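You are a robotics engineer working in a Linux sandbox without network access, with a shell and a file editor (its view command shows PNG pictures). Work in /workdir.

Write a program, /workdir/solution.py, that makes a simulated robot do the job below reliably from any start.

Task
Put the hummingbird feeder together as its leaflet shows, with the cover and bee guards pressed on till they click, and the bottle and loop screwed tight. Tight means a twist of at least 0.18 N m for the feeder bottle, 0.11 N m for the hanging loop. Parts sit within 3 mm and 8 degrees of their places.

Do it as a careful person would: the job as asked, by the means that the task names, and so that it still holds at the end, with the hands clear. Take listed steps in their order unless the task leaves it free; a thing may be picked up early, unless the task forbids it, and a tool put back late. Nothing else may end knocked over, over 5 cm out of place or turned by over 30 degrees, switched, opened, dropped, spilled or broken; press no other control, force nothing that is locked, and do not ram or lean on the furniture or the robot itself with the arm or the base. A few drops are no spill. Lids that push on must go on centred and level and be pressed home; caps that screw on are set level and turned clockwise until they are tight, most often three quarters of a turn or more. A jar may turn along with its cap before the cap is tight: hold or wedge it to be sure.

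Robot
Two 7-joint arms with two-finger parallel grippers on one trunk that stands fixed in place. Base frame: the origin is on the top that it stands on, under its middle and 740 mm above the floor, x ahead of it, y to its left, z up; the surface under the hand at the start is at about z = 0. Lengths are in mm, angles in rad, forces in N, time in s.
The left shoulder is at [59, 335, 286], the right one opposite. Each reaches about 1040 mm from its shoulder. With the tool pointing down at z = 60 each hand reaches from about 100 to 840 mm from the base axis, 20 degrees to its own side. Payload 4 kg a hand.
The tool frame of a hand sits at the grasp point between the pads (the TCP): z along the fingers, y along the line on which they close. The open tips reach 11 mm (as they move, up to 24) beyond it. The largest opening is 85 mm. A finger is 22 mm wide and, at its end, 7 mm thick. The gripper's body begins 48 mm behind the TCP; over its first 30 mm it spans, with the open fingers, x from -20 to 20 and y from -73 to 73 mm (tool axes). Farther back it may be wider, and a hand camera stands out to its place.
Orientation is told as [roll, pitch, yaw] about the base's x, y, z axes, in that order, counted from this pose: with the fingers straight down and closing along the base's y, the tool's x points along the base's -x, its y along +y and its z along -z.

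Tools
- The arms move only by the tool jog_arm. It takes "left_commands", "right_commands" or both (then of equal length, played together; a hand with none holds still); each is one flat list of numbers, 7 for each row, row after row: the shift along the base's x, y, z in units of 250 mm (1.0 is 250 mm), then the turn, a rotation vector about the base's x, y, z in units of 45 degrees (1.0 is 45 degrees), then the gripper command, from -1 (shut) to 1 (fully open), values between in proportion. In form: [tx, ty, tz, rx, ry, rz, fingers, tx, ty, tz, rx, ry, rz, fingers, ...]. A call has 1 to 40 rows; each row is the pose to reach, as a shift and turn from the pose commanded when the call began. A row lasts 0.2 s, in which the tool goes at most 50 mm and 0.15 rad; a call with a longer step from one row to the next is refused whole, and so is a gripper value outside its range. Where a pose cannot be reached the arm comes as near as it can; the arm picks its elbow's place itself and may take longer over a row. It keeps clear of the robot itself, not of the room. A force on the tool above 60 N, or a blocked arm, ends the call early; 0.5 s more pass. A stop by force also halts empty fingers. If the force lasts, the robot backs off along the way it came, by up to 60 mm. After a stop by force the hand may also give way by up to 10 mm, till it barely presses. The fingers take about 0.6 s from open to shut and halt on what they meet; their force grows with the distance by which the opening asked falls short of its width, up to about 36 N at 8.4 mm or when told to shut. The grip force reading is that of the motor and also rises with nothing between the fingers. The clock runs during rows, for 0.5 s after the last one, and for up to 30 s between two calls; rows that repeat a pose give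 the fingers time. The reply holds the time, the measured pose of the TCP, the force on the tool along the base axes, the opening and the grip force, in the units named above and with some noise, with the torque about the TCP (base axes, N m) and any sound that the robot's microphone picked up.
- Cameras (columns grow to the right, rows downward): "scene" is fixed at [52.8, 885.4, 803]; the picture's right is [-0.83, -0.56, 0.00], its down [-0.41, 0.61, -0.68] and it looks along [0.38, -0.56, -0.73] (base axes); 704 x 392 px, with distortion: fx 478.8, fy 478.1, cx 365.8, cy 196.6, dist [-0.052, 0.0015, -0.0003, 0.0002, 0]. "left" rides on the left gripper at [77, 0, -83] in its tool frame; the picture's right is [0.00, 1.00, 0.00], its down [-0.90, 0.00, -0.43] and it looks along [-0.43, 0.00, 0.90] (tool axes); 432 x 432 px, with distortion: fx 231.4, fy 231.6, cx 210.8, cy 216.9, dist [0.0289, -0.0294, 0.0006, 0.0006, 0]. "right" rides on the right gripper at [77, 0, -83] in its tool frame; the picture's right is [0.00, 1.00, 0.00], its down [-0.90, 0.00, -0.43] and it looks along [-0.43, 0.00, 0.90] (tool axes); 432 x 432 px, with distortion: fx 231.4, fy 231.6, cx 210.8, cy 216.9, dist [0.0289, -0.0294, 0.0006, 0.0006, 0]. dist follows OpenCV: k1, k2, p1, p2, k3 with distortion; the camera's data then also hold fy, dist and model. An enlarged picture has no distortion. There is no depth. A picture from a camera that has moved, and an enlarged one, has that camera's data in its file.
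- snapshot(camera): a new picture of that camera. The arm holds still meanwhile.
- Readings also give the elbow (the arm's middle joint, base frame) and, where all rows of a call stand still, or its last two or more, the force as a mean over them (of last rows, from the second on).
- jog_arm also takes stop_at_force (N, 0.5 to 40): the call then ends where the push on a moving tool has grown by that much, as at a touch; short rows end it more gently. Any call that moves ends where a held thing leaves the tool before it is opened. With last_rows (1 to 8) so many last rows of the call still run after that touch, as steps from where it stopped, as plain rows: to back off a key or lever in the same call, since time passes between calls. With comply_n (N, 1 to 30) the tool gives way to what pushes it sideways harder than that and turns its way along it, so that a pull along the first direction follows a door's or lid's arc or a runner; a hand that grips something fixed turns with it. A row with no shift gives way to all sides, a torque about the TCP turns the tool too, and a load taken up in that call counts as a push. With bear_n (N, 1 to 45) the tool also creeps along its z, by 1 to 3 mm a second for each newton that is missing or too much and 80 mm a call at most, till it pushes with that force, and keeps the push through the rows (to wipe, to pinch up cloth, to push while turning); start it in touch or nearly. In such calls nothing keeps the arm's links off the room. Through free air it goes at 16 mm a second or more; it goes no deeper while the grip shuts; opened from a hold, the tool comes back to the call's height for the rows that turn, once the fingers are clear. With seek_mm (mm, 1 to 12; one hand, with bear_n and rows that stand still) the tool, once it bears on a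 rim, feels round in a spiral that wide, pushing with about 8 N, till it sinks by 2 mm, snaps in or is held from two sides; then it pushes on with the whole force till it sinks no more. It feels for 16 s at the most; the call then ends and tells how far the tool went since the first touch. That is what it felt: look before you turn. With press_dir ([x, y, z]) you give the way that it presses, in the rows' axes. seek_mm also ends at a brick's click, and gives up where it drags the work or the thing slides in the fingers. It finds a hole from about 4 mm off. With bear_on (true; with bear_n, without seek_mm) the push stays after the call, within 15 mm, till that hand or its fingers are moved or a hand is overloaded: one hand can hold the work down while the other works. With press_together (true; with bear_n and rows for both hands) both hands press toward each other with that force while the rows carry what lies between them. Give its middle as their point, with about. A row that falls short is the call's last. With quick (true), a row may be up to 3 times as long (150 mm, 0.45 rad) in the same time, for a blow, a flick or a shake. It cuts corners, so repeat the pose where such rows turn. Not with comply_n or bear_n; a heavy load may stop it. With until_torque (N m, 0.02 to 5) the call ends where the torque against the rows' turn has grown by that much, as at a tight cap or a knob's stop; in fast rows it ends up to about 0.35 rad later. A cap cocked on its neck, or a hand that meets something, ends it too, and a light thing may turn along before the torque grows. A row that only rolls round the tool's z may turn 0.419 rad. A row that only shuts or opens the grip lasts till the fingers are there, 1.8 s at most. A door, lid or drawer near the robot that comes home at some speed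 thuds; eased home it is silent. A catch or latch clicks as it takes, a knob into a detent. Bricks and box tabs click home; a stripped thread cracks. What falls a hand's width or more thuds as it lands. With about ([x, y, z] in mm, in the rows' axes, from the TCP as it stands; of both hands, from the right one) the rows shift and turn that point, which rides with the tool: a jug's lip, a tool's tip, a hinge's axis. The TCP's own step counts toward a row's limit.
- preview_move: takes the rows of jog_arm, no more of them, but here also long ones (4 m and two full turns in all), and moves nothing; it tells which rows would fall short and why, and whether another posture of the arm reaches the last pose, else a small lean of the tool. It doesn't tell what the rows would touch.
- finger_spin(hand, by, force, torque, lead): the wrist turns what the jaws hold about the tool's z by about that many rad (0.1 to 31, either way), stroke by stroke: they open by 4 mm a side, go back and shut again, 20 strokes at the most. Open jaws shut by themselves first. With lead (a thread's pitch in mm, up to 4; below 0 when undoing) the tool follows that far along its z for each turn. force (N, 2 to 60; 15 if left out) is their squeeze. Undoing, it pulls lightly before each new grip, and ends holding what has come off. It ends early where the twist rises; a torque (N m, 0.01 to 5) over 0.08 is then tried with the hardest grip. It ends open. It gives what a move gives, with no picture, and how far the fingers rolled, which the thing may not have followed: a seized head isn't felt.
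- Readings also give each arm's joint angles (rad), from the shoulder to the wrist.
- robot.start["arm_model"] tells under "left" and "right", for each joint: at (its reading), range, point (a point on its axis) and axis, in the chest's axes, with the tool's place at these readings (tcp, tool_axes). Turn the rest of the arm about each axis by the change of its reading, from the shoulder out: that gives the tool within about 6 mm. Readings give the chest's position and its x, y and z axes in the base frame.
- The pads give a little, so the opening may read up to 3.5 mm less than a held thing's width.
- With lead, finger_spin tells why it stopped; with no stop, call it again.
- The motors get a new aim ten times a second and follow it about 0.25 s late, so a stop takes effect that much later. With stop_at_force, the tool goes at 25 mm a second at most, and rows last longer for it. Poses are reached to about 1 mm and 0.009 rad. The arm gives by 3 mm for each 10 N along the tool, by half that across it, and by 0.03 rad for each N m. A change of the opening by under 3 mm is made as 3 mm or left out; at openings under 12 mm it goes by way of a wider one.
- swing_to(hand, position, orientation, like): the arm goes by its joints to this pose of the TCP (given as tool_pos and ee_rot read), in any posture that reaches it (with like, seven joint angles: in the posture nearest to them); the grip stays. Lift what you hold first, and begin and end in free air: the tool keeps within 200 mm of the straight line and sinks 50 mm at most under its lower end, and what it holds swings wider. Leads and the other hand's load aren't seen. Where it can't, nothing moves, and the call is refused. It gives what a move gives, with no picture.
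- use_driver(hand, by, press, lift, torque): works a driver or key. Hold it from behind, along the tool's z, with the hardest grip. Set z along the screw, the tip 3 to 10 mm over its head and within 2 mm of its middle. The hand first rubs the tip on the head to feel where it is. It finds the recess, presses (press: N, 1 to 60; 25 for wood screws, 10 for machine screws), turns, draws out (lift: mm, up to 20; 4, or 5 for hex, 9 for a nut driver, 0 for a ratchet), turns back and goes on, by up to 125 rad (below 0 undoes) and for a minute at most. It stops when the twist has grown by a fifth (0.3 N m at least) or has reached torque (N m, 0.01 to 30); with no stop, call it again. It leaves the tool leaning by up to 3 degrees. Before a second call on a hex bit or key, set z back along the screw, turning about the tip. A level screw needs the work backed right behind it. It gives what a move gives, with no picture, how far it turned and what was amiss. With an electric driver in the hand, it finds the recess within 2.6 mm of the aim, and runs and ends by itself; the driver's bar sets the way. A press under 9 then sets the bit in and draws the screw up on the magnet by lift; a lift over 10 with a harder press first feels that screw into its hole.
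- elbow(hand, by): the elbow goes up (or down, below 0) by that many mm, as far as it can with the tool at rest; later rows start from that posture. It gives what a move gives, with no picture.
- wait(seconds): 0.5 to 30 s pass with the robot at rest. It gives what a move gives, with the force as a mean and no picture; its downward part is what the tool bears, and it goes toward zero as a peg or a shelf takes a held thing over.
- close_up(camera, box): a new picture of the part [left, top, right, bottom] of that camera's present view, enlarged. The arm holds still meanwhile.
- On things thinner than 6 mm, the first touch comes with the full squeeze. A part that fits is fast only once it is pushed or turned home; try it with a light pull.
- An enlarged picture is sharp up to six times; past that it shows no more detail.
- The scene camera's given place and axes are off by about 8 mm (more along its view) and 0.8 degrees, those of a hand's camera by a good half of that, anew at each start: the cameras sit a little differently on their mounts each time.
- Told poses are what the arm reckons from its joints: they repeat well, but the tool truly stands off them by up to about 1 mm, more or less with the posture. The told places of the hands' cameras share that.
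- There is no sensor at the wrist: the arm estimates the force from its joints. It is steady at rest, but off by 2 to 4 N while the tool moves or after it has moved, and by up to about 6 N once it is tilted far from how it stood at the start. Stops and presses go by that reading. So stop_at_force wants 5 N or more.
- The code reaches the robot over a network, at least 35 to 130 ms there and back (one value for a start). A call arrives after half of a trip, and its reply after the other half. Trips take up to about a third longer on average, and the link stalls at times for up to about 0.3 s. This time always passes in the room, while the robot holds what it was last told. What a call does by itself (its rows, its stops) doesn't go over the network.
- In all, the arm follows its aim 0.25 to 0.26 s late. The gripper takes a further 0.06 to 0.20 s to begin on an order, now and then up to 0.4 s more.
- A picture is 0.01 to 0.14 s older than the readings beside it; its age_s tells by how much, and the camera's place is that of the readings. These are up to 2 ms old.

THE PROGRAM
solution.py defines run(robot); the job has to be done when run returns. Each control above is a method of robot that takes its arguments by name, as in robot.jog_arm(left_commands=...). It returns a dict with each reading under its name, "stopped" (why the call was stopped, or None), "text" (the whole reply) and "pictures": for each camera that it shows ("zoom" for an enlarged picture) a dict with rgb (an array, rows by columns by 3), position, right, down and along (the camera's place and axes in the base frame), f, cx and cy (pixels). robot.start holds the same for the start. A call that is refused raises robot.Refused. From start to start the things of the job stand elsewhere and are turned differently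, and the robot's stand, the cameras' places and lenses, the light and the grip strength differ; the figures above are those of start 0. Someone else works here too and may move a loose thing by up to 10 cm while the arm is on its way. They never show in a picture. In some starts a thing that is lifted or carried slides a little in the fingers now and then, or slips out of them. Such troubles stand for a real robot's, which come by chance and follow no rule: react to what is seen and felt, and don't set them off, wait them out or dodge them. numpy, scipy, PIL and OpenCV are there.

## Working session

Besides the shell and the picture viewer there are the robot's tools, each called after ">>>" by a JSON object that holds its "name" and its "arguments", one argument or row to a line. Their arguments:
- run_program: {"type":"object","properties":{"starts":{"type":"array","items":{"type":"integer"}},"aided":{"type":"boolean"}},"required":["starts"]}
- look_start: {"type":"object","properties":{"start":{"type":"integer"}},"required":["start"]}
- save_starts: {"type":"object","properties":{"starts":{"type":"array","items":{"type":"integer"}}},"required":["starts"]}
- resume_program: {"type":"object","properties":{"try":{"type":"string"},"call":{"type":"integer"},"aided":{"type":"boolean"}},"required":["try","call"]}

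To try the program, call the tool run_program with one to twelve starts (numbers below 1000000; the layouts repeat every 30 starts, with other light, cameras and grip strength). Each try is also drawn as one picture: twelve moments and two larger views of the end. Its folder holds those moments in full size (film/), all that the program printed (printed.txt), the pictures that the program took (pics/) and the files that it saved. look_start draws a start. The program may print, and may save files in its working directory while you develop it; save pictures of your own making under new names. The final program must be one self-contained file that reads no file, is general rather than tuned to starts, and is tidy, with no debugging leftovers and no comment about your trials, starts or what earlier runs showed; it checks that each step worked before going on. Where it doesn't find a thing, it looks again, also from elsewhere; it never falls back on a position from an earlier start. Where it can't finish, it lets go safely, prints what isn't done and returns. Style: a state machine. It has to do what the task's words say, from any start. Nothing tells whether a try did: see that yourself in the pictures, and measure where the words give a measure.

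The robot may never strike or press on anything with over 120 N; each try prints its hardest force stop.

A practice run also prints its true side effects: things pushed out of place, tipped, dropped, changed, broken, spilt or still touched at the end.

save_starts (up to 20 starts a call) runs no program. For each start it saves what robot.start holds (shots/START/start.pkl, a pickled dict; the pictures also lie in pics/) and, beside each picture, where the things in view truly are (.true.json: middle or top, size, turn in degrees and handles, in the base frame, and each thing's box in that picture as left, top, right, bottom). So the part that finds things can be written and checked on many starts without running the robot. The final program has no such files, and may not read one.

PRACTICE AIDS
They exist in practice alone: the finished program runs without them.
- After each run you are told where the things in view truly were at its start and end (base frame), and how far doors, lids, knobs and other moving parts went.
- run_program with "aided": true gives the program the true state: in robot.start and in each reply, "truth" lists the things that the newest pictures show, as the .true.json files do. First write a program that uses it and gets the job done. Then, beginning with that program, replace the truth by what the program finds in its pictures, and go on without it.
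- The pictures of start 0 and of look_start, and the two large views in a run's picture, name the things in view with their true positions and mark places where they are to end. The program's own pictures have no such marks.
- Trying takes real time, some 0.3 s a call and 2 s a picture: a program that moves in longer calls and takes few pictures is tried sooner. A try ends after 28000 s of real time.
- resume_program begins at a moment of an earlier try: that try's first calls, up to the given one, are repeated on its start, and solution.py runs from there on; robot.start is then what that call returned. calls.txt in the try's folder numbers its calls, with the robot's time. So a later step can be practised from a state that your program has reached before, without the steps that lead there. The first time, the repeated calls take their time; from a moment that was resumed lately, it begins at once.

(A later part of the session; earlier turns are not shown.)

View /workdir/dev/a.png

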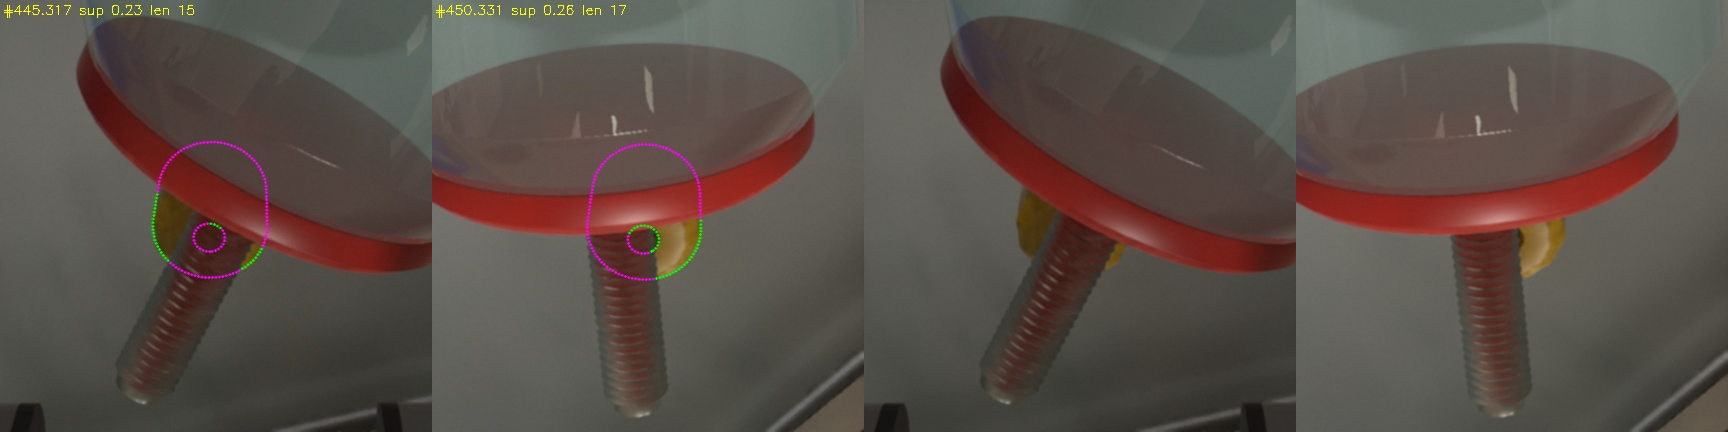

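```bash
cd /workdir && wc -l src/* && cat dev/mk.sh && cat src/a_head* src/b_arm*
```

```text
  115 src/a_head.py
  242 src/b_arm.py
  101 src/c_view.py
  180 src/d_parts.py
  177 src/e_overview.py
  176 src/f_fit.py
  166 src/g_bench.py
  252 src/h_hand.py
  142 src/i_eye.py
  422 src/j_job.py
 1973 total
#!/bin/bash
cd /workdir; cat src/[a-y]_*.py "$@" > solution.py; python3 -m py_compile solution.py
"""Puts the hummingbird feeder together in the order of its leaflet.

The left hand does the work, guided by its own camera. The right hand holds the feeder
against turning while the bottle and the loop are tightened, and measures their twist.
Lengths are in mm, angles in rad, forces in N.
"""
import functools
import heapq
import itertools
import math
from dataclasses import dataclass
from enum import Enum, auto

import cv2
import numpy as np
from scipy import ndimage, optimize
from scipy.spatial.transform import Rotation

PI, TAU = math.pi, math.tau
UP = np.array([0.0, 0.0, 1.0])


class Trouble(Exception):
    """A step did not work as planned; it may be tried again."""


class Lost(Trouble):
    """A part is not where it was last seen."""


class Blocked(Trouble):
    """The map shows no way for the hand."""


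# --------------------------------------------------------------------------- geometry

def wrap(angle, period=TAU):
    return (angle + period / 2) % period - period / 2


def norm(v):
    return float(np.linalg.norm(v))


def heading(angle):
    return np.array([math.cos(angle), math.sin(angle), 0.0])


def turn_z(a):
    c, s = math.cos(a), math.sin(a)
    return np.array([[c, -s, 0], [s, c, 0], [0, 0, 1.0]])


def turn_y(a):
    c, s = math.cos(a), math.sin(a)
    return np.array([[c, 0, s], [0, 1.0, 0], [-s, 0, c]])


def rotation(vector):
    return Rotation.from_rotvec(vector).as_matrix()


def rotation_vector(matrix):
    return Rotation.from_matrix(matrix).as_rotvec()


def circle(radius, z, count=72):
    a = np.arange(count) * TAU / count
    return np.c_[radius * np.cos(a), radius * np.sin(a), np.full(count, float(z))]


@dataclass
class Frame:
    """A place and three axes (the columns of R)."""
    p: np.ndarray
    R: np.ndarray

    def __matmul__(self, other):
        return Frame(self.p + self.R @ other.p, self.R @ other.R)

    def inverse(self):
        return Frame(-self.R.T @ self.p, self.R.T)

    def apply(self, points):
        return self.p + np.asarray(points, float) @ self.R.T

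    def moved(self, shift):
        return Frame(self.p + shift, self.R)

    def back(self, distance):
        return self.moved(-distance * self.R[:, 2])

    @property
    def yaw(self):
        return math.atan2(-self.R[0, 1], self.R[1, 1])

    @property
    def lean(self):
        """For a tool: how far it is tipped about its closing line; above 0 its camera goes up."""
        z = turn_z(-self.yaw) @ self.R[:, 2]
        return math.atan2(-z[0], -z[2])


ORIGIN = Frame(np.zeros(3), np.eye(3))
FINGERS_DOWN = np.diag([-1.0, 1.0, -1.0])


def tool_pose(p, yaw, lean=0.0):
    return Frame(np.array(p, float), turn_z(yaw) @ turn_y(lean) @ FINGERS_DOWN)


def upright(p, yaw=0.0):
    return Frame(np.array(p, float), turn_z(yaw))


# --------------------------------------------------------------------------- the arm

UPPER_ARM, FOREARM, WRIST_TO_TCP = 421.0, 314.0, 310.0
FULL_OPENING = 85.0
ROW_SHIFT, ROW_TURN, MAX_ROWS = 45.0, 0.14, 40
CAMERA_MOUNT = Frame(np.array([76.9, 0.0, -82.7]),
                     np.array([[0.0, -0.9028, -0.4300], [1.0, 0.0, 0.0], [0.0, -0.4300, 0.9028]]))


def tip_reach(gap):
    """How far the fingertips stand beyond the TCP at this opening."""
    return math.sqrt(57.14 ** 2 - (gap / 2 - 4.9) ** 2) - 32.65


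@functools.lru_cache
def hand_balls(gap):
    """Balls (x, y, z, radius) in the tool frame that cover the hand."""
    tip, half = tip_reach(gap), gap / 2
    balls = [(0, 0, -70, 23), (-46, 0, -92, 20), (82, 0, -94, 21), (55, 0, -110, 12),
             (55, -28, -140, 22), (55, 28, -140, 22)]
    balls += [(0, 0, -z, 43 if z < 220 else 52) for z in range(112, 330, 35)]
    for side in (-1, 1):
        balls += [(x, side * (half + 4), tip - 4, 4) for x in (-7, 0, 7)]
        balls += [(x, side * (half + 5), tip - z, 6) for x in (-5.5, 5.5) for z in (12, 22, 31)]
        balls += [(0, side * (half + 15), tip - 46, 17), (0, side * (0.6 * half + 32), tip / 2 - 58, 19),
                  (0, side * (0.2 * half + 46), -76, 19), (0, side * (0.5 * half + 10), tip / 2 - 52, 18)]
    return np.array(balls, float)


def hand_pieces(gap):
    """Convex pieces in the tool frame that cover what the hand's camera sees of the hand."""
    tip, half = tip_reach(gap), gap / 2

    def block(*levels):
        return np.array([(x, y, z) for wide, inner, outer, z in levels for x in (-wide, wide) for y in (inner, outer)])

    finger = [block((12, half - 0.5, half + 8.5, tip + 1), (12, half - 0.5, half + 11, tip - 38)),
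              block((15, half - 1, half + 20, tip - 34), (21, 0.3 * half - 3, 0.4 * half + 58, -62))]
    return [piece * [1, side, 1] for piece in finger for side in (-1, 1)] + [block((22, -45, 45, -47), (40, -45, 45, -75))]


def line(start, goal, step=ROW_SHIFT, turn_step=ROW_TURN):
    """Poses on the straight way from start (left out) to goal."""
    shift, turn = goal.p - start.p, rotation_vector(goal.R @ start.R.T)
    n = max(1, math.ceil(max(norm(shift) / step, norm(turn) / turn_step)))
    return [Frame(start.p + shift * k / n, rotation(turn * k / n) @ start.R) for k in range(1, n + 1)]


def told_camera(picture):
    return Frame(np.array(picture["position"], float), np.c_[picture["right"], picture["down"], picture["along"]])


class Link:
    """The robot, its latest readings and the number of clicks heard so far."""

    def __init__(self, robot):
        self.robot, self.reply, self.clicks = robot, robot.start, 0

    def act(self, control, **arguments):
        self.reply = getattr(self.robot, control)(**arguments)
        self.clicks += any(text.startswith("heard") and ("snap" in text or "click" in text)
                           for text in self.reply["text"].splitlines())


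class Arm:
    """One arm: readings, rows of motion and what it can reach."""

    def __init__(self, link, side):
        start = link.robot.start
        self.link, self.side, self.asked = link, side, FULL_OPENING
        joints = start["arm_model"][side]["point"]
        self.shoulder = np.array([*joints[0][:2], joints[1][2]]) + start["chest position"]
        self.offsets, self.offset = [], np.zeros(3)
        self.aim = self.pose

    def read(self, name):
        return self.link.reply[f"{self.side}_{name}"]

    @property
    def pose(self):
        turn = Rotation.from_euler("xyz", self.read("ee_rot")).as_matrix()
        return Frame(self.offset + self.read("tool_pos"), turn @ FINGERS_DOWN)

    @property
    def gap(self):
        return self.read("finger_gap")

    def picture(self, box=None):
        """A picture from this hand's camera. Its told place also shows the offset of the pose readings."""
        robot = self.link.robot
        picture = (robot.close_up(camera=self.side, box=box)["pictures"]["zoom"] if box
                   else robot.snapshot(camera=self.side)["pictures"][self.side])
        self.offsets.append((told_camera(picture) @ CAMERA_MOUNT.inverse()).p - self.read("tool_pos"))
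        change = np.median(self.offsets, 0) - self.offset
        self.offset, self.aim = self.offset + change, self.aim.moved(change)
        return picture

    def rows(self, path):
        grip = min(1.0, max(-1.0, 2 * self.asked / FULL_OPENING - 1))
        flat, last = [], np.zeros(3)
        for pose in path:
            turn = rotation_vector(pose.R @ self.aim.R.T)
            last = turn * (1 - TAU / norm(turn)) if norm(turn - last) > PI else turn
            flat += [*((pose.p - self.aim.p) / 250), *(last / (PI / 4)), grip]
        return {f"{self.side}_commands": [float(v) for v in flat]}

    def reckon(self, goal):
        """Rows count from the commanded pose. Small misses are mostly scatter; large ones show where it lies."""
        pose = self.pose
        shift, turn = pose.p - goal.p, rotation_vector(pose.R @ goal.R.T)
        self.aim = Frame(goal.p + shift * np.where(np.abs(shift) > 0.9, 1.0, 0.25),
                         rotation(turn * np.where(np.abs(turn) > 0.009, 1.0, 0.25)) @ goal.R)
        return norm(shift)

    def follow(self, path, **options):
        """Runs the poses as rows; tells why the robot stopped early, or None."""
        for first in range(0, len(path), MAX_ROWS):
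            part = path[first:first + MAX_ROWS]
            self.link.act("jog_arm", **self.rows(part), **options)
            miss = self.reckon(part[-1])
            if self.link.reply["stopped"] or miss > 25:
                return self.link.reply["stopped"] or "fell short"
        return None

    def go(self, goal):
        return self.follow(line(self.aim, goal) + [goal])

    def feel(self, goal, force=7.0, step=3.0):
        """Goes slowly toward the goal; tells whether it was stopped on the way."""
        return self.follow(line(self.aim, goal, step), stop_at_force=force) is not None

    def rise(self, by):
        return self.go(self.aim.moved(UP * by))

    def fingers(self, gap):
        self.asked = gap
        self.follow([self.aim] * 3)
        return self.gap

    def reaches(self, path):
        """Asks the robot whether it can follow the path."""
        stride = math.ceil(len(path) / MAX_ROWS)
        return "short" not in self.link.robot.preview_move(**self.rows(path[::-1][::stride][::-1]))["text"]

    def raise_elbow(self):
        """Turns the elbow back up when it has drifted to a side."""
        wrist = self.pose.back(WRIST_TO_TCP).p - self.shoulder
        side = np.cross(UP, wrist)
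        if abs((self.read("elbow") - self.shoulder) @ side) > 130 * norm(side):
            self.link.act("elbow", hand=self.side, by=300)
            self.reckon(self.aim)

    def climb(self, z, distance):
        """Goes up to that height, and there to that distance from the shoulder with the fingers straight down."""
        start = self.polar_now()
        self.follow(self.arc([start, np.r_[start[:2], max(start[2], min(z, start[2] + 120)), start[3:]],
                              np.array([min(start[0], distance), start[1], z, start[3], 0.0])]))

    def unflip(self):
        """Steep leans can leave the wrist flipped over, which costs it its roll. Swings it back, high in the air."""
        joints = self.read("joint angles")
        if joints[5] > 0 or abs(joints[4]) < PI / 2:
            return
        self.climb(420, 400)
        bearing = self.polar_now()[1]
        for distance, twist in itertools.product((380, 440, 330, 500), (-PI, -2.2, -4.1)):
            goal = self.from_polar([distance, bearing, 420, twist, 0])
            try:
                self.link.act("swing_to", hand=self.side, position=[float(v) for v in goal.p - self.offset],
                              orientation=[0.0, 0.0, goal.yaw], like=[-bearing, 0.3, 0.0, 1.1, 0.0, 1.7, -twist - PI])
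            except self.link.robot.Refused:
                continue
            self.reckon(goal)
            return

    def tour(self, stations):
        """A wide picture from each of these polar poses."""
        pictures, self.asked = [], FULL_OPENING
        self.climb(stations[0][2], 540)
        for station in stations:
            self.unflip()
            self.follow(self.arc([self.polar_now(), np.array(station)]))
            self.raise_elbow()
            pictures.append(self.picture())
        return pictures

    def polar(self, pose):
        """Distance and bearing from the shoulder, height, yaw against that bearing, lean."""
        x, y, _ = pose.p - self.shoulder
        bearing = math.atan2(y, x)
        return np.array([math.hypot(x, y), bearing, pose.p[2], (pose.yaw - bearing) % TAU - TAU, pose.lean])

    def polar_now(self):
        """The present polar pose, its yaw on the side of the wrist's dead zone that the wrist is on."""
        now, roll = self.polar(self.aim), self.read("joint angles")[6] * np.sign(self.shoulder[1])
        if roll < -1.0 and now[3] < -1.5 * PI:
            now[3] += TAU
        if roll > 1.0 and now[3] > -0.5 * PI:
            now[3] -= TAU
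        return now

    def from_polar(self, polar):
        distance, bearing, z, twist, lean = polar
        x, y, _ = self.shoulder + distance * heading(bearing)
        return tool_pose([x, y, z], bearing + twist, lean)

    def arc(self, corners, step=ROW_SHIFT):
        """A path round the shoulder through polar poses, with a halt at each."""
        path = []
        for a, b in zip(corners, corners[1:]):
            d = np.abs(b - a)
            length = math.hypot(d[0], d[1] * max(a[0], b[0]), d[2])
            turn = math.hypot(b[1] + b[3] - a[1] - a[3], d[4])
            if length > 0.5 or turn > 0.005:
                n = math.ceil(max(length / step, turn / ROW_TURN))
                path += [self.from_polar(a + (b - a) * k / n) for k in [*range(1, n + 1), n]]
        return path or [self.from_polar(corners[-1])]

    def strain(self, pose):
        """0 for an easy pose, more toward the joints' ends, infinite out of reach."""
        wrist = pose.back(WRIST_TO_TCP).p - self.shoulder
        span = norm(wrist)
        if not 252 < span < 722:
            return math.inf
        bearing = math.atan2(wrist[1], wrist[0])
        rise = math.asin(wrist[2] / span) + math.acos(
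            (UPPER_ARM ** 2 + span ** 2 - FOREARM ** 2) / (2 * UPPER_ARM * span))
        forearm = (wrist - UPPER_ARM * (math.cos(rise) * heading(bearing) + math.sin(rise) * UP)) / FOREARM
        bend = math.acos(min(1.0, forearm @ pose.R[:, 2]))
        side = heading(bearing + PI / 2)
        hinge = np.cross(forearm, pose.R[:, 2]) + 0.1 * side
        hinge /= norm(hinge)
        swing = math.acos(np.clip(hinge @ side, -1, 1))
        roll = math.acos(np.clip(-hinge @ pose.R[:, 1], -1, 1))
        twist = abs(self.polar(pose)[3] + PI)
        if bend > 1.95:
            return math.inf
        over = [(285 - span) / 40, (span - 680) / 40, (bend - 1.6) / 0.3, (swing - 1.3) / 0.8,
                (roll - 2.4) / 0.5, (twist - 2.4) / 0.6]
        return sum(max(0.0, v) ** 2 for v in over)
```

```bash
cd /workdir && cat src/h_hand*
```

```text
# --------------------------------------------------------------------------- planning moves

YAWS = np.arange(24) * TAU / 24
LEANS = np.radians([0, 10, -10, 18, -18, 26, -26, 34, -34, 42, -42])
PAD = 11.0             # half the width of a finger
LEVEL_KINDS = (FLOWER, GUARD, MOAT)    # go on only with the fingers straight down
SMALL_KINDS = (GUARD, LOOP)            # may come to rest in many ways
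DETOUR = 4.0           # the cost of a grasp after which a part has to be laid down and taken anew
GIVE = 0.3             # how far the arm gives along the tool for each newton
FIRST_TWIST, LAST_TWIST = -0.6, -5.6   # the tool's yaw against its bearing at the ends of a screwing stroke


@dataclass
class Option:
    """One way to do a thing: the hand travels to near, and works at pose with the fingers at most that far open."""
    cost: float
    near: Frame
    pose: Frame
    opening: float
    detail: object = None


def alike(a, b, distance, angle):
    return norm(a.p - b.p) < distance and np.trace(a.R.T @ b.R) > 1 + 2 * math.cos(angle)


def headroom(pose, balls):
    """How far the bulky balls stay above the table."""
    return (pose.apply(balls[:, :3])[:, 2] - balls[:, 3] + 8 * (balls[:, 3] < 7)).min()


def grip_pose(point, width, yaw, lean, past):
    """The tool pose with the lower corner of the tips at the height of the point, and that far past it."""
    pose, side = tool_pose([0, 0, 0], yaw, lean), math.copysign(1, lean)
    return pose.moved(point + side * past * heading(yaw) - pose.R @ [-side * PAD, 0, tip_reach(width)])


def centring(lean, depth):
    """How far past a point the tips' corner goes, for the pads to be centred on it that much higher up."""
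    sin, cos = abs(math.sin(lean)), math.cos(lean)
    return min(PAD * cos, depth * (cos / (sin + 1e-9) - sin / cos) / 2)


def can_stand(hold):
    """Whether a part that sits like this in the tool's frame can be stood on the table."""
    standing = hold.inverse()
    return standing.R[2, 2] < 0.01 and headroom(standing, hand_balls(FULL_OPENING)) > 10


def standing_grasps(part):
    kind, frame = part.kind, part.frame
    first = {COVER: PI / 4, PERCH: 0.0, LOOP: PI / 2}.get(kind)
    yaws = YAWS if first is None else frame.yaw + first + np.arange(0, TAU - 0.1, kind.period)
    for yaw, lean in itertools.product(yaws, LEANS[-2:] if part.upside_down else LEANS):
        sin, (low, high) = abs(math.sin(lean)), kind.wall
        tips_z = max(1.7, low - 10 * sin) if kind in LEVEL_KINDS else low
        cost = 2 * sin + 2 * (lean != 0 and kind not in (BASIN, COVER, PERCH))
        for aside in (-53.5, 53.5) if kind is BASIN else (0,):
            point = part.middle + UP * (tips_z - kind.height / 2) + aside * heading(yaw + PI / 2)
            yield cost, grip_pose(point, kind.width, yaw, lean, centring(lean, high - tips_z)), part.opening, kind.gaps


def lying_grasps(part):
    """Grasps that lean toward the part's top let it be stood up; the others serve to lay it elsewhere."""
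    kind = part.kind
    gaps = (kind.gaps[0], 31.5) if kind is LOOP else kind.gaps    # its ring is wider than its nut
    for side, lean in itertools.product((1, -1), np.radians(np.arange(-40, 60, 7.5) + 2.5)):
        yaw = part.bearing + (side < 0) * PI
        if kind is BOTTLE:
            best, pose = 0.55, tool_pose(part.frame.apply([0, 0, 74]), yaw, side * lean)
        else:    # the tips reach about as far as its foot
            foot = part.frame.apply([0, 0, 4.5 if kind is LOOP else -2.5]) * [1, 1, 0] + 1.7 * UP
            best, pose = 0.8, grip_pose(foot, kind.width, yaw, side * lean, 2 * PAD * math.cos(lean))
        if can_stand(pose.inverse() @ part.frame):
            yield 2 * abs(lean - best), pose, part.opening, gaps
        elif kind is BOTTLE:
            yield DETOUR + abs(lean), pose, part.opening, gaps


def shifting_grasps(part):
    """Grasps that serve to lay a small lying part elsewhere: best across its foot, at need from any side."""
    kind = part.kind
    for turn, lean in itertools.product(YAWS, LEANS):
        askew = abs(math.sin(turn))
        along, width = (6.5, kind.width) if askew < 0.3 else (kind.height / 2, max(kind.height, 19))
        point = part.frame.apply([0, 0, along]) * [1, 1, 0] + 1.7 * UP
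        pose = grip_pose(point, width, part.bearing + turn, lean, centring(lean, 7))
        yield DETOUR + abs(lean) + 2 * askew + 3 * abs(math.sin(2 * turn)), pose, width + 13, (kind.gaps[0] - 2, width + 5)


def grasps(part):
    """Options to take a part, each with the openings that then show a good hold."""
    if part.stands or part.upside_down:
        ways = standing_grasps(part)
    else:
        ways = [*lying_grasps(part), *(shifting_grasps(part) if part.kind in SMALL_KINDS else [])]
    back = 50 + max(part.kind.radius, 0 if part.stands else part.kind.height / 2 - 10)
    return [Option(cost, pose.back(back), pose, opening, gaps) for cost, pose, opening, gaps in ways]


def lookouts(part):
    """Options to look down at a part."""
    point = part.middle + UP * (part.kind.height / 2 + 75)
    poses = [tool_pose(point, yaw, lean) for yaw in YAWS[::3] for lean in LEANS[:7]]
    return [Option(4 * DETOUR + 2 * abs(pose.lean), pose, pose, 60) for pose in poses]


class Hand(Arm):
    """An arm that finds its way among the things on the bench, and the part that it holds."""

    def __init__(self, link, side, bench):
        super().__init__(link, side)
        self.bench, self.held, self.hold = bench, None, ORIGIN
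        self.width = self.least_gap = 0.0    # the opening at which the part was taken, and that at which it is gone

    @property
    def load(self):
        """Where the held part is."""
        return self.pose @ self.hold

    def ranked(self, options, columns):
        """The options that are within reach and clear of the columns as (cost, option), the easiest first."""
        twist = self.polar_now()[3]
        heap = [(option.cost + 0.05 * abs(self.polar(option.pose)[3] - twist), k, False) for k, option in enumerate(options)]
        heapq.heapify(heap)
        while heap:
            cost, k, judged = heapq.heappop(heap)
            option = options[k]
            if judged:
                yield cost, option
                continue
            cost, balls = cost + max(self.strain(option.near), self.strain(option.pose)), hand_balls(option.opening)
            if cost < math.inf and headroom(option.pose, balls) > 8:
                room = clearance([option.pose] + line(option.pose, option.near, 20), balls, columns).min()
                if room > 1.5:
                    heapq.heappush(heap, (cost + (max(0, 14 - room) / 8) ** 2, k, True))

    def least_cost(self, options, columns):
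        return next(self.ranked(options, columns), [math.inf])[0]

    def route(self, goal, gap, columns):
        """The lowest clear way to a pose: up, round the shoulder and down. None if there is none."""
        balls, margin, floor = hand_balls(gap), 10, 65
        if self.held:
            own = self.held.balls()
            balls = np.vstack([balls, np.c_[self.hold.apply(own[:, :3]), own[:, 3]]])
            margin, floor = (24 if self.held.kind is BASIN else 10), 36
        start, end = self.polar_now(), self.polar(goal)
        lowest = max(start[2], end[2])
        for z, detour in itertools.product(np.arange(lowest, max(lowest, 430) + 1, 15), (None, 380)):
            corners = [np.r_[polar[:2], z, polar[3:]] for polar in (start, end)]
            if detour:
                corners[1:1] = [np.r_[detour, polar[1:]] for polar in corners]
            level = [self.from_polar(corners[0])] + self.arc(corners, 14)
            if (min(headroom(pose, balls) for pose in level) > floor and clearance(level, balls, columns).min() > margin
                    and max(map(self.strain, level[1::3] + level[-1:])) < math.inf):
                return self.arc([start, *corners, end])
        return None

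    def reach(self, options, clear_of=None, avoid=np.empty((0, 4))):
        """Travels to the easiest option and returns it. At the work itself, only clear_of counts."""
        self.unflip()
        columns, failed = np.vstack([self.bench.columns(self.held), avoid]), []
        for _, option in self.ranked(options, columns if clear_of is None else clear_of):
            if len(failed) == 12:
                break
            if any(alike(option.pose, pose, 30, 0.1) for pose in failed):
                continue
            path = self.route(option.near, option.opening, columns)
            if path and self.reaches(path + line(option.near, option.pose)):
                self.asked = 0 if self.held else option.opening
                why = self.follow(path)
                self.check_hold()
                if why:
                    raise Trouble(f"the {self.side} hand did not get through: {why}")
                self.raise_elbow()
                return option
            failed.append(option.pose)
        raise Blocked(f"the {self.side} hand finds no clear pose within reach")

    def travel(self, pose):
        return self.reach([Option(0, pose, pose, FULL_OPENING)])

    def check_hold(self):
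        if self.held and self.gap < self.least_gap:
            part, self.held = self.held, None
            raise Lost(f"the {part.kind.name} has slipped out of the fingers")

    def close_at(self, pose, gaps, name):
        """Feels its way to the pose and shuts the fingers, to an opening between the two gaps."""
        opening = self.asked
        self.go(pose.back(42))
        if self.feel(pose, 8) and norm(self.pose.p - pose.p) > 2.5:
            self.go(pose.back(50))
            raise Trouble(f"the fingers met something on their way to the {name}")
        self.width = self.fingers(0)
        if not gaps[0] < self.width < gaps[1]:
            self.fingers(opening)
            self.go(pose.back(50))
            raise Trouble(f"the fingers did not get a good hold of the {name}")

    def grip(self, part, pose, gaps):
        """Takes the part; the closing fingers draw it to their middle."""
        self.close_at(pose, gaps, part.kind.name)
        self.held, self.hold = part, self.pose.inverse() @ part.frame
        self.least_gap = min(0.7 * self.width - 1, gaps[0])
        self.hold.p[1] = (pose.inverse() @ part.frame).p[1]

    def ease(self):
        """Takes the push off what the tool bears on."""
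        self.rise(GIVE * max(0.0, self.read("force")[2]))

    def let_go(self, gap, rise):
        self.ease()
        self.held = None
        self.fingers(gap)
        self.rise(rise)

    def bear(self, push):
        self.follow([self.aim] * 5, bear_n=push)

    def roll(self, angle, **options):
        """Turns about the upright through the TCP, clockwise below 0, and then stands still."""
        count = math.ceil(abs(angle) / 0.3)
        turns = [angle * k / count for k in range(1, count + 1)] + [angle] * 2
        why = self.follow([Frame(self.aim.p, turn_z(a) @ self.aim.R) for a in turns], **options)
        self.check_hold()
        if why:
            raise Trouble(f"the {self.side} hand could not turn: {why}")

    @property
    def stroke(self):
        """How far the wrist may still turn clockwise."""
        return self.polar_now()[3] - LAST_TWIST

    def regrip(self, angle):
        """Opens, turns back by the angle and takes the held part again."""
        part, kind = self.held, self.held.kind
        part.frame, self.held = self.load, None
        pose = grip_pose(part.frame.p + UP * kind.wall[0], kind.width, self.aim.yaw, 0, PAD)
        self.ease()
        self.fingers(kind.opening)
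        self.go(pose.back(7))
        self.roll(angle)
        self.go(Frame(pose.p, turn_z(angle) @ pose.R))
        self.width = self.fingers(0)
        if not kind.gaps[0] < self.width < kind.gaps[1]:
            raise Trouble(f"the fingers did not get a good hold of the {kind.name}")
        self.held, self.hold = part, self.pose.inverse() @ part.frame
        self.hold.p[1] = 0
```

```bash
cd /workdir && cat src/j_job*
```

```text
# --------------------------------------------------------------------------- the job

PARKING = tool_pose([250, -650, 430], -1.6)
NECK_GAP, NECK_TOP = 29.0, 50.0    # at this opening the fingertips stand on the rim of the cover's neck
BRACE_OPENING = 26.0
MOST_TROUBLES, MOST_ROUNDS = 20, 70


class State(Enum):
    START = auto()
    SURVEY = auto()
    CALIBRATE = auto()
    CHOOSE = auto()
    CLEAR_WAY = auto()
    FETCH = auto()
    LAY_BASIN = auto()
    MOUNT = auto()
    PRESS = auto()
    SCREW = auto()
    TIGHTEN = auto()
    CONFIRM = auto()
    RECOVER = auto()
    FINISH = auto()
    DONE = auto()


def hops(step):
    """Level shifts to try: none at first, then rings round that."""
    rings = [circle(k * step, 0, 6 * k) @ turn_z(0.5 * k) for k in (1, 2)]
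    return np.vstack([np.zeros(3), *rings])


def brace_pose(guard, bearing):
    """The tool pose that takes a mounted bee guard from outside, over the rim of its flower."""
    pose = tool_pose([0, 0, 0], bearing, math.radians(60))
    return pose.moved(guard + UP * 5.5 - 2.5 * heading(bearing) - pose.R @ [-10, 0, tip_reach(GUARD.width)])


class Job:
    """The state machine. Each state is a method that returns the next state."""

    def __init__(self, robot):
        self.link, self.bench = Link(robot), Bench()
        self.feeder = self.bench.feeder
        self.hand, self.helper = Hand(self.link, "left", self.bench), Hand(self.link, "right", self.bench)
        self.eye = Eye(self.hand)
        self.part = None           # the loose part that is being worked on
        self.owed = None           # the state that the part last put on still has to go through
        self.brace = None          # the helper's way back while it holds the feeder
        self.pictures, self.surveys, self.calibrated = [], 0, False
        self.clicks, self.rounds, self.troubles, self.lost = 0, 0, [], False

    def run(self):
        state = State.START
        while state is not State.DONE:
            try:
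                state = getattr(self, state.name.lower())()
            except (Trouble, self.link.robot.Refused) as trouble:
                print(f"{state.name.lower()}: {trouble}")
                self.troubles.append(trouble)
                if state is State.FINISH:
                    break
                state = State.RECOVER if len(self.troubles) < MOST_TROUBLES else State.FINISH
        print("not done: " + ", ".join(self.undone()) if self.undone() else "the feeder is put together")

    def undone(self):
        missing = [kind.name for kind in KINDS if self.feeder.count(kind) < kind.count]
        return missing + ([f"{self.owed.name.lower()} the {self.feeder.places[-1][0].name}"] if self.owed else [])

    # ---- states

    def start(self):
        """The helper goes out of the way, and as it goes maps the tall things on its side."""
        views = [View(picture, ORIGIN) for picture in self.helper.tour(HELPER_STATIONS)]
        self.bench.far_side = [points[(points[:, 1] < -100) & (points[:, 2] > 65)] for points in depth_clouds(views)]
        self.helper.travel(PARKING)
        return State.SURVEY

    def survey(self):
        self.pictures = self.eye.sweep(0.08 * wrap(self.surveys, 3))
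        self.surveys += 1
        self.eye.study(self.pictures)
        self.lost = False
        if not self.feeder.places:
            self.bench.site = None
        return State.CHOOSE if self.calibrated else State.CALIBRATE

    def calibrate(self):
        def awkward(guard):
            room = distances([guard.frame.p], self.bench.columns()[self.bench.columns()[:, 3] > 45])[0]
            return abs(self.hand.polar(guard.frame)[0] - 400) + 2 * max(0, 130 - room)

        for guard in sorted(self.bench.loose(GUARD), key=awkward):
            if self.eye.calibrate(guard):
                self.calibrated = True
                self.eye.study(self.pictures)
                return State.CHOOSE
        raise Lost("the camera could not be checked on a bee guard")

    def choose(self):
        """Picks what to do next, in the leaflet's order."""
        bench, self.rounds = self.bench, self.rounds + 1
        kind = next((kind for kind in KINDS if self.feeder.count(kind) < kind.count), None)
        if self.owed:
            return self.owed
        if kind is None or self.rounds > MOST_ROUNDS:
            return State.FINISH
        if not bench.loose(kind):
            raise Lost(f"no {kind.name} is in sight")
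        if bench.site is None:
            bench.choose_site(self.hand.shoulder, self.helper.shoulder)

        def handiest(parts):
            return min(parts, key=lambda part: (part.troubles, norm(part.frame.p - bench.site)))

        self.part = handiest(bench.loose(kind))
        if bench.in_the_way(self.part):
            self.part = handiest(bench.in_the_way(self.part))
            return State.CLEAR_WAY
        return State.FETCH

    def clear_way(self):
        self.take(self.part)
        self.put_aside(stand=self.part.stands)
        return State.CHOOSE

    def fetch(self):
        """Takes the part. One that is not held as it has to go on is stood on the table and taken anew."""
        part, hand = self.part, self.hand
        self.take(part)
        if part.kind is BASIN:
            return State.LAY_BASIN
        if part.stands and (part.kind in (COVER, PERCH) or abs(hand.pose.lean) < 0.05):
            return State.MOUNT
        self.put_aside(stand=can_stand(hand.hold) or part.stands)
        return State.CHOOSE

    def lay_basin(self):
        self.put_down([(0, upright(self.bench.site, yaw)) for yaw in YAWS])
        self.bench.parts.remove(self.part)
        self.feeder.frame = self.part.frame
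        self.feeder.places.append((BASIN, ORIGIN))
        self.owed = State.CONFIRM
        return self.owed

    def mount(self):
        """Looks at the feeder past the held part, then feels the part into its place."""
        hand, feeder, kind = self.hand, self.feeder, self.part.kind
        for _ in range(3):
            option = hand.reach(self.mountings(), self.bench.columns(self.part, feeder=False))
            before = feeder.frame
            self.eye.locate_rod() if kind in (MOAT, LOOP) else self.eye.locate_feeder()
            if alike(before, feeder.frame, 10, 0.15):
                break
        place, turn = option.detail
        self.clicks = self.link.clicks
        self.insert(feeder.frame @ place @ upright([0, 0, 0], turn))
        if kind is COVER:
            feeder.frame = upright(hand.load.p * [1, 1, 0], hand.load.yaw)
        self.bench.parts.remove(self.part)
        feeder.places.append((kind, place))
        self.owed = State.SCREW if FITTINGS[kind].pitch else State.PRESS if kind in (COVER, GUARD) else State.CONFIRM
        if kind not in (GUARD, BOTTLE, LOOP):
            hand.let_go(hand.width + 7, 50)
        return self.owed

    def press(self):
        """Presses the cover or a guard till it clicks: in the grip if it is still held, else with the fingertips."""
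        hand, (kind, place) = self.hand, self.feeder.places[-1]
        gap, top = (NECK_GAP, NECK_TOP) if kind is COVER else (0, GUARD.seat + GUARD.height)
        if not hand.held:
            option = self.hover(place, top + tip_reach(gap), gap)
            self.eye.locate_feeder()
            pose = tool_pose([*(self.feeder.frame @ place).p[:2], option.pose.p[2]], option.pose.yaw)
            hand.go(pose.back(14))
            hand.feel(pose.back(-2))
        for push in (22, 34, 45, 45):
            if self.link.clicks == self.clicks:
                hand.bear(push)
        hand.let_go(kind.opening if hand.held else gap, 50)
        if self.link.clicks == self.clicks:
            raise Trouble(f"the {kind.name} has not clicked")
        print(f"the {kind.name} has clicked")
        self.owed = State.CONFIRM
        return self.owed

    def screw(self):
        """Runs the thread down, the feeder standing free, till the part sinks no more."""
        hand, kind = self.hand, self.feeder.places[-1][0]
        per_rad = FITTINGS[kind].pitch / TAU
        self.hold_top()
        self.feeder.turn_known = False
        for strokes in range(1, 12):
            if hand.stroke < 1:
                self.wind_back()
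            hand.bear(8)
            height = hand.load.p[2]
            rest = (height - kind.seat + 0.25 * strokes) / per_rad
            angle = min(hand.stroke, max(0.3, rest))
            hand.roll(-angle, bear_n=8)
            stuck = height - hand.load.p[2] < 0.3 * angle * per_rad
            if angle > rest - 0.3 or stuck and height < kind.seat + 3:
                break
        if hand.load.p[2] > kind.seat + 3:
            raise Trouble(f"the {kind.name} does not go down its thread")
        self.owed = State.TIGHTEN
        return self.owed

    def tighten(self):
        """Turns the part in small steps; the helper holds the feeder at a guard and feels the twist."""
        hand, kind = self.hand, self.feeder.places[-1][0]
        self.hold_top()
        clockwise = heading(self.hold_feeder() - PI / 2)

        def turn(angle, **options):
            hand.roll(angle, **options)
            return clockwise @ self.helper.read("mean force") * PORT_CIRCLE / 1000

        twists, wanted = [turn(0, bear_n=15)], FITTINGS[kind].torque
        while twists[-1] - min(twists[-16:]) < wanted and twists[-1] - min(twists) < wanted + 0.12:
            if hand.stroke < 0.15:
                raise Trouble(f"the {kind.name} is not tight yet")
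            twists.append(turn(-0.065 if twists[-1] > min(twists[-16:]) + 0.04 else -0.11, bear_n=15))
        twist = twists[-1] - min(twists[-16:])
        hand.ease()
        for _ in range(5):
            if turn(0.07) < twists[-1] - 0.7 * twist:
                break
        print(f"the {kind.name} is tight at {twist:.2f} N m")
        self.owed, self.feeder.turn_known = State.CONFIRM, False
        hand.let_go(kind.opening, 70)
        self.free_feeder()
        return self.owed

    def confirm(self):
        """Looks whether the part last put on sits at its place."""
        feeder, (kind, place) = self.feeder, self.feeder.places[-1]
        self.hover(place, kind.seat + kind.height + 25, max(self.hand.gap, 40))
        photo = self.eye.locate_feeder()
        self.owed = None
        if kind in (PERCH, FLOWER, MOAT) and not self.eye.sees_in_place(photo, kind, place):
            feeder.places.pop()
            raise Lost(f"the {kind.name} is not at its place")
        self.bench.site = feeder.frame.p
        print(f"the {kind.name} is in place")
        return State.CHOOSE

    def recover(self):
        """Makes safe; looks anew if a part is lost, or if even the sure things on the map bar the way."""
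        trouble = self.troubles[-1]
        self.lost |= isinstance(trouble, Lost) or isinstance(trouble, Blocked) and not self.bench.forget_specks()
        if self.part:
            self.part.troubles += 1
            if self.lost and isinstance(trouble, Blocked) and not self.hand.held:
                self.bench.mistakes.append(self.part)
        self.make_safe()
        return State.SURVEY if self.lost else State.CHOOSE

    def finish(self):
        self.make_safe()
        self.hand.rise(max(0.0, 320 - self.hand.pose.p[2]))
        return State.DONE

    # ---- what the states are made of

    def make_safe(self):
        """Lets go of the feeder, and lays down a loose part that is still held."""
        hand = self.hand
        if hand.held in self.bench.parts:
            try:
                self.put_aside(stand=hand.held.stands)
            except Blocked:
                self.put_down([(0, hand.held.frame)])
        elif hand.held or hand.asked == 0:
            hand.let_go(hand.gap + 14, 70)
        self.free_feeder()

    def take(self, part):
        """Looks at the part from near by till the plan stands, then grips it."""
        hand, chosen = self.hand, None
        columns = self.bench.columns(part, feeder=part in self.bench.parts)
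        for _ in range(5):
            from_above = part.kind in SMALL_KINDS and not part.stands    # its grasps give too flat a view
            options = grasps(part) if chosen else lookouts(part) + ([] if from_above else grasps(part))
            for option in options if chosen and not from_above else []:
                option.cost += 2 * (not alike(option.pose, chosen.pose, 30, 0.2))
            option = hand.reach(options, columns)
            if chosen and (from_above or alike(option.pose, chosen.pose, 12, 0.2)):
                return hand.grip(part, option.pose, option.detail)
            chosen = option
            self.eye.locate(part)
        raise Trouble(f"no steady plan to take the {part.kind.name}")

    def put_down(self, frames):
        """Sets the held part on the table in the easiest of these frames (cost, frame)."""
        hand, part = self.hand, self.hand.held
        poses = [(cost, frame @ hand.hold.inverse(), frame) for cost, frame in frames]
        opening = max(part.opening, hand.width + 12)
        option = hand.reach([Option(cost, pose.moved(UP * 50), pose.moved(UP * 3), opening, frame)
                             for cost, pose, frame in poses])
        hand.go(option.pose.moved(UP * 19))
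        hand.feel(option.pose.moved(-UP * 7), 6, 2)
        hand.check_hold()
        part.frame = Frame(np.r_[hand.load.p[:2], option.detail.p[2]], option.detail.R)
        hand.let_go(opening, 45)

    def put_aside(self, stand):
        """Sets the held part on a free spot: upright, or lying so that it can be stood up from there."""
        hand, part, kind = self.hand, self.hand.held, self.hand.held.kind
        spots = self.bench.free_spots(hand.shoulder, part, kind.radius if stand else kind.height / 2)
        if stand:
            return self.put_down([(cost, upright(point, yaw)) for cost, point in spots for yaw in YAWS[::2]])
        (x, y, _), columns, frames = hand.hold.R[2], self.bench.columns(part), []
        rest = lying(kind, part.middle, 0, (-math.atan2(y, x), *kind.rests[0][1:])) if part.upside_down else part.frame
        for (cost, point), turn in itertools.product(spots[::5], YAWS[::2]):
            laid = Part(kind, turned(rest, turn, kind.height / 2).moved(point - part.middle * [1, 1, 0]))
            direct = [Option(cost, pose.back(60), pose, opening) for cost, pose, opening, _ in lying_grasps(laid) if cost < DETOUR]
            frames.append((cost + min(DETOUR, hand.least_cost(direct, columns)), laid.frame))
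        return self.put_down(frames)

    def mountings(self):
        """Options to put the held part on, each with its place on the feeder and its turn there."""
        hand, feeder, kind = self.hand, self.feeder, self.part.kind
        fitting, tool, options = FITTINGS[kind], hand.hold.inverse(), []
        above = max(part.columns()[:, 3].max() for part in feeder.parts()) + (45 if kind is COVER else 16) - kind.seat
        for place in feeder.open_places(kind):
            if kind is PERCH:
                turns = np.arange(4) * PI / 2
            elif kind.count > 1:
                turns = math.atan2(place.p[1], place.p[0]) - tool.yaw + np.array([0, PI])
            else:
                turns = YAWS
            for turn in turns:
                pose = feeder.frame @ place @ upright([0, 0, 0], turn) @ tool
                near = pose.moved(UP * above + fitting.aside * heading(pose.yaw))
                cost = abs(hand.polar(pose)[3] - FIRST_TWIST + 0.2) if fitting.pitch else 0
                options.append(Option(cost, near, pose, kind.opening, (place, turn)))
        return options

    def insert(self, seat):
        """Lowers the held part toward its seat; where it lands on a rim, tries again a little to each side."""
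        hand, kind = self.hand, self.part.kind
        fitting = FITTINGS[kind]

        def pose(height, shift):
            return seat.moved(UP * (height - kind.seat) + shift) @ hand.hold.inverse()

        way = [pose(hand.load.p[2], 0)] * 2
        for shift in hops(fitting.hop):
            way = line(hand.aim, way[0]) + line(way[0], pose(fitting.rim + 4, shift))
            hand.follow(way + way[-1:])
            hand.feel(pose(fitting.goal, shift), 6, 1.5)
            hand.check_hold()
            if hand.load.p[2] < fitting.caught:
                return
            way = [Frame(np.r_[hand.aim.p[:2], hand.pose.p[2] + 3], hand.aim.R)]
        hand.rise(25)
        raise Trouble(f"the {kind.name} does not go into its place")

    def hover(self, place, height, gap):
        """Goes with the fingers straight down over a place on the feeder, from where the TCP can sink to the height."""
        point = np.r_[(self.feeder.frame @ place).p[:2], height]
        poses = [tool_pose(point, yaw) for yaw in [self.hand.aim.yaw, *YAWS]]
        options = [Option(0.5 * abs(wrap(pose.yaw - poses[0].yaw)), pose.back(35), pose, gap) for pose in poses]
        return self.hand.reach(options, self.bench.columns(feeder=False))

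    def hold_top(self):
        """Takes the bottle or loop on the feeder again, if the hand has let go of it."""
        if not self.hand.held:
            self.take(self.feeder.parts()[-1])

    def wind_back(self):
        """Takes the part anew with the wrist turned back; the loop's ring allows only half turns."""
        angle, period = FIRST_TWIST - self.hand.polar_now()[3], self.hand.held.kind.period
        angle = angle // period * period if period else angle
        if angle > 0.3:
            self.hand.regrip(angle)

    def hold_feeder(self):
        """The helper takes a bee guard, which is first turned its way; tells the guard's bearing."""
        hand, helper, feeder = self.hand, self.helper, self.feeder
        columns, spins = self.bench.columns(feeder=False), np.arange(12) * PI / 24
        for attempt in range(6):
            if hand.stroke < 2.8:
                self.wind_back()
            feeder.frame, feeder.turn_known = upright(hand.load.p * [1, 1, 0], feeder.frame.yaw), False
            self.eye.locate_feeder()
            costs = [helper.least_cost(self.braces(spin), columns) + 0.7 * (spin > 0) + 0.2 * spin for spin in spins]
            spin = spins[np.argmin(costs)]
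            if spin == 0 or attempt > 2:
                try:
                    option = helper.reach(self.braces(0), columns, [[*feeder.frame.p[:2], 100, 700]])
                except Trouble:
                    spin = spin or 0.3
                else:
                    self.brace = option.near
                    helper.close_at(option.pose, GUARD.gaps, GUARD.name)
                    return option.detail
            hand.roll(-spin, bear_n=8)
        raise Blocked("the right hand cannot get at the feeder")

    def braces(self, spin):
        """The helper's options to take a guard once the feeder has turned clockwise by spin."""
        frame, options = self.feeder.frame, []
        for bearing in frame.yaw - spin + np.arange(4) * PI / 2:
            pose = brace_pose(frame.p + PORT_CIRCLE * heading(bearing) + UP * GUARD.seat, bearing)
            crowding = max(0.0, -math.cos(bearing - self.hand.polar(frame)[1]))
            options.append(Option(3 * crowding, pose.back(110), pose, BRACE_OPENING, bearing))
        return options

    def free_feeder(self):
        if self.brace:
            self.helper.fingers(BRACE_OPENING)
            self.helper.go(self.brace)
            self.brace = None
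            self.helper.travel(PARKING)


def run(robot):
    Job(robot).run()
```

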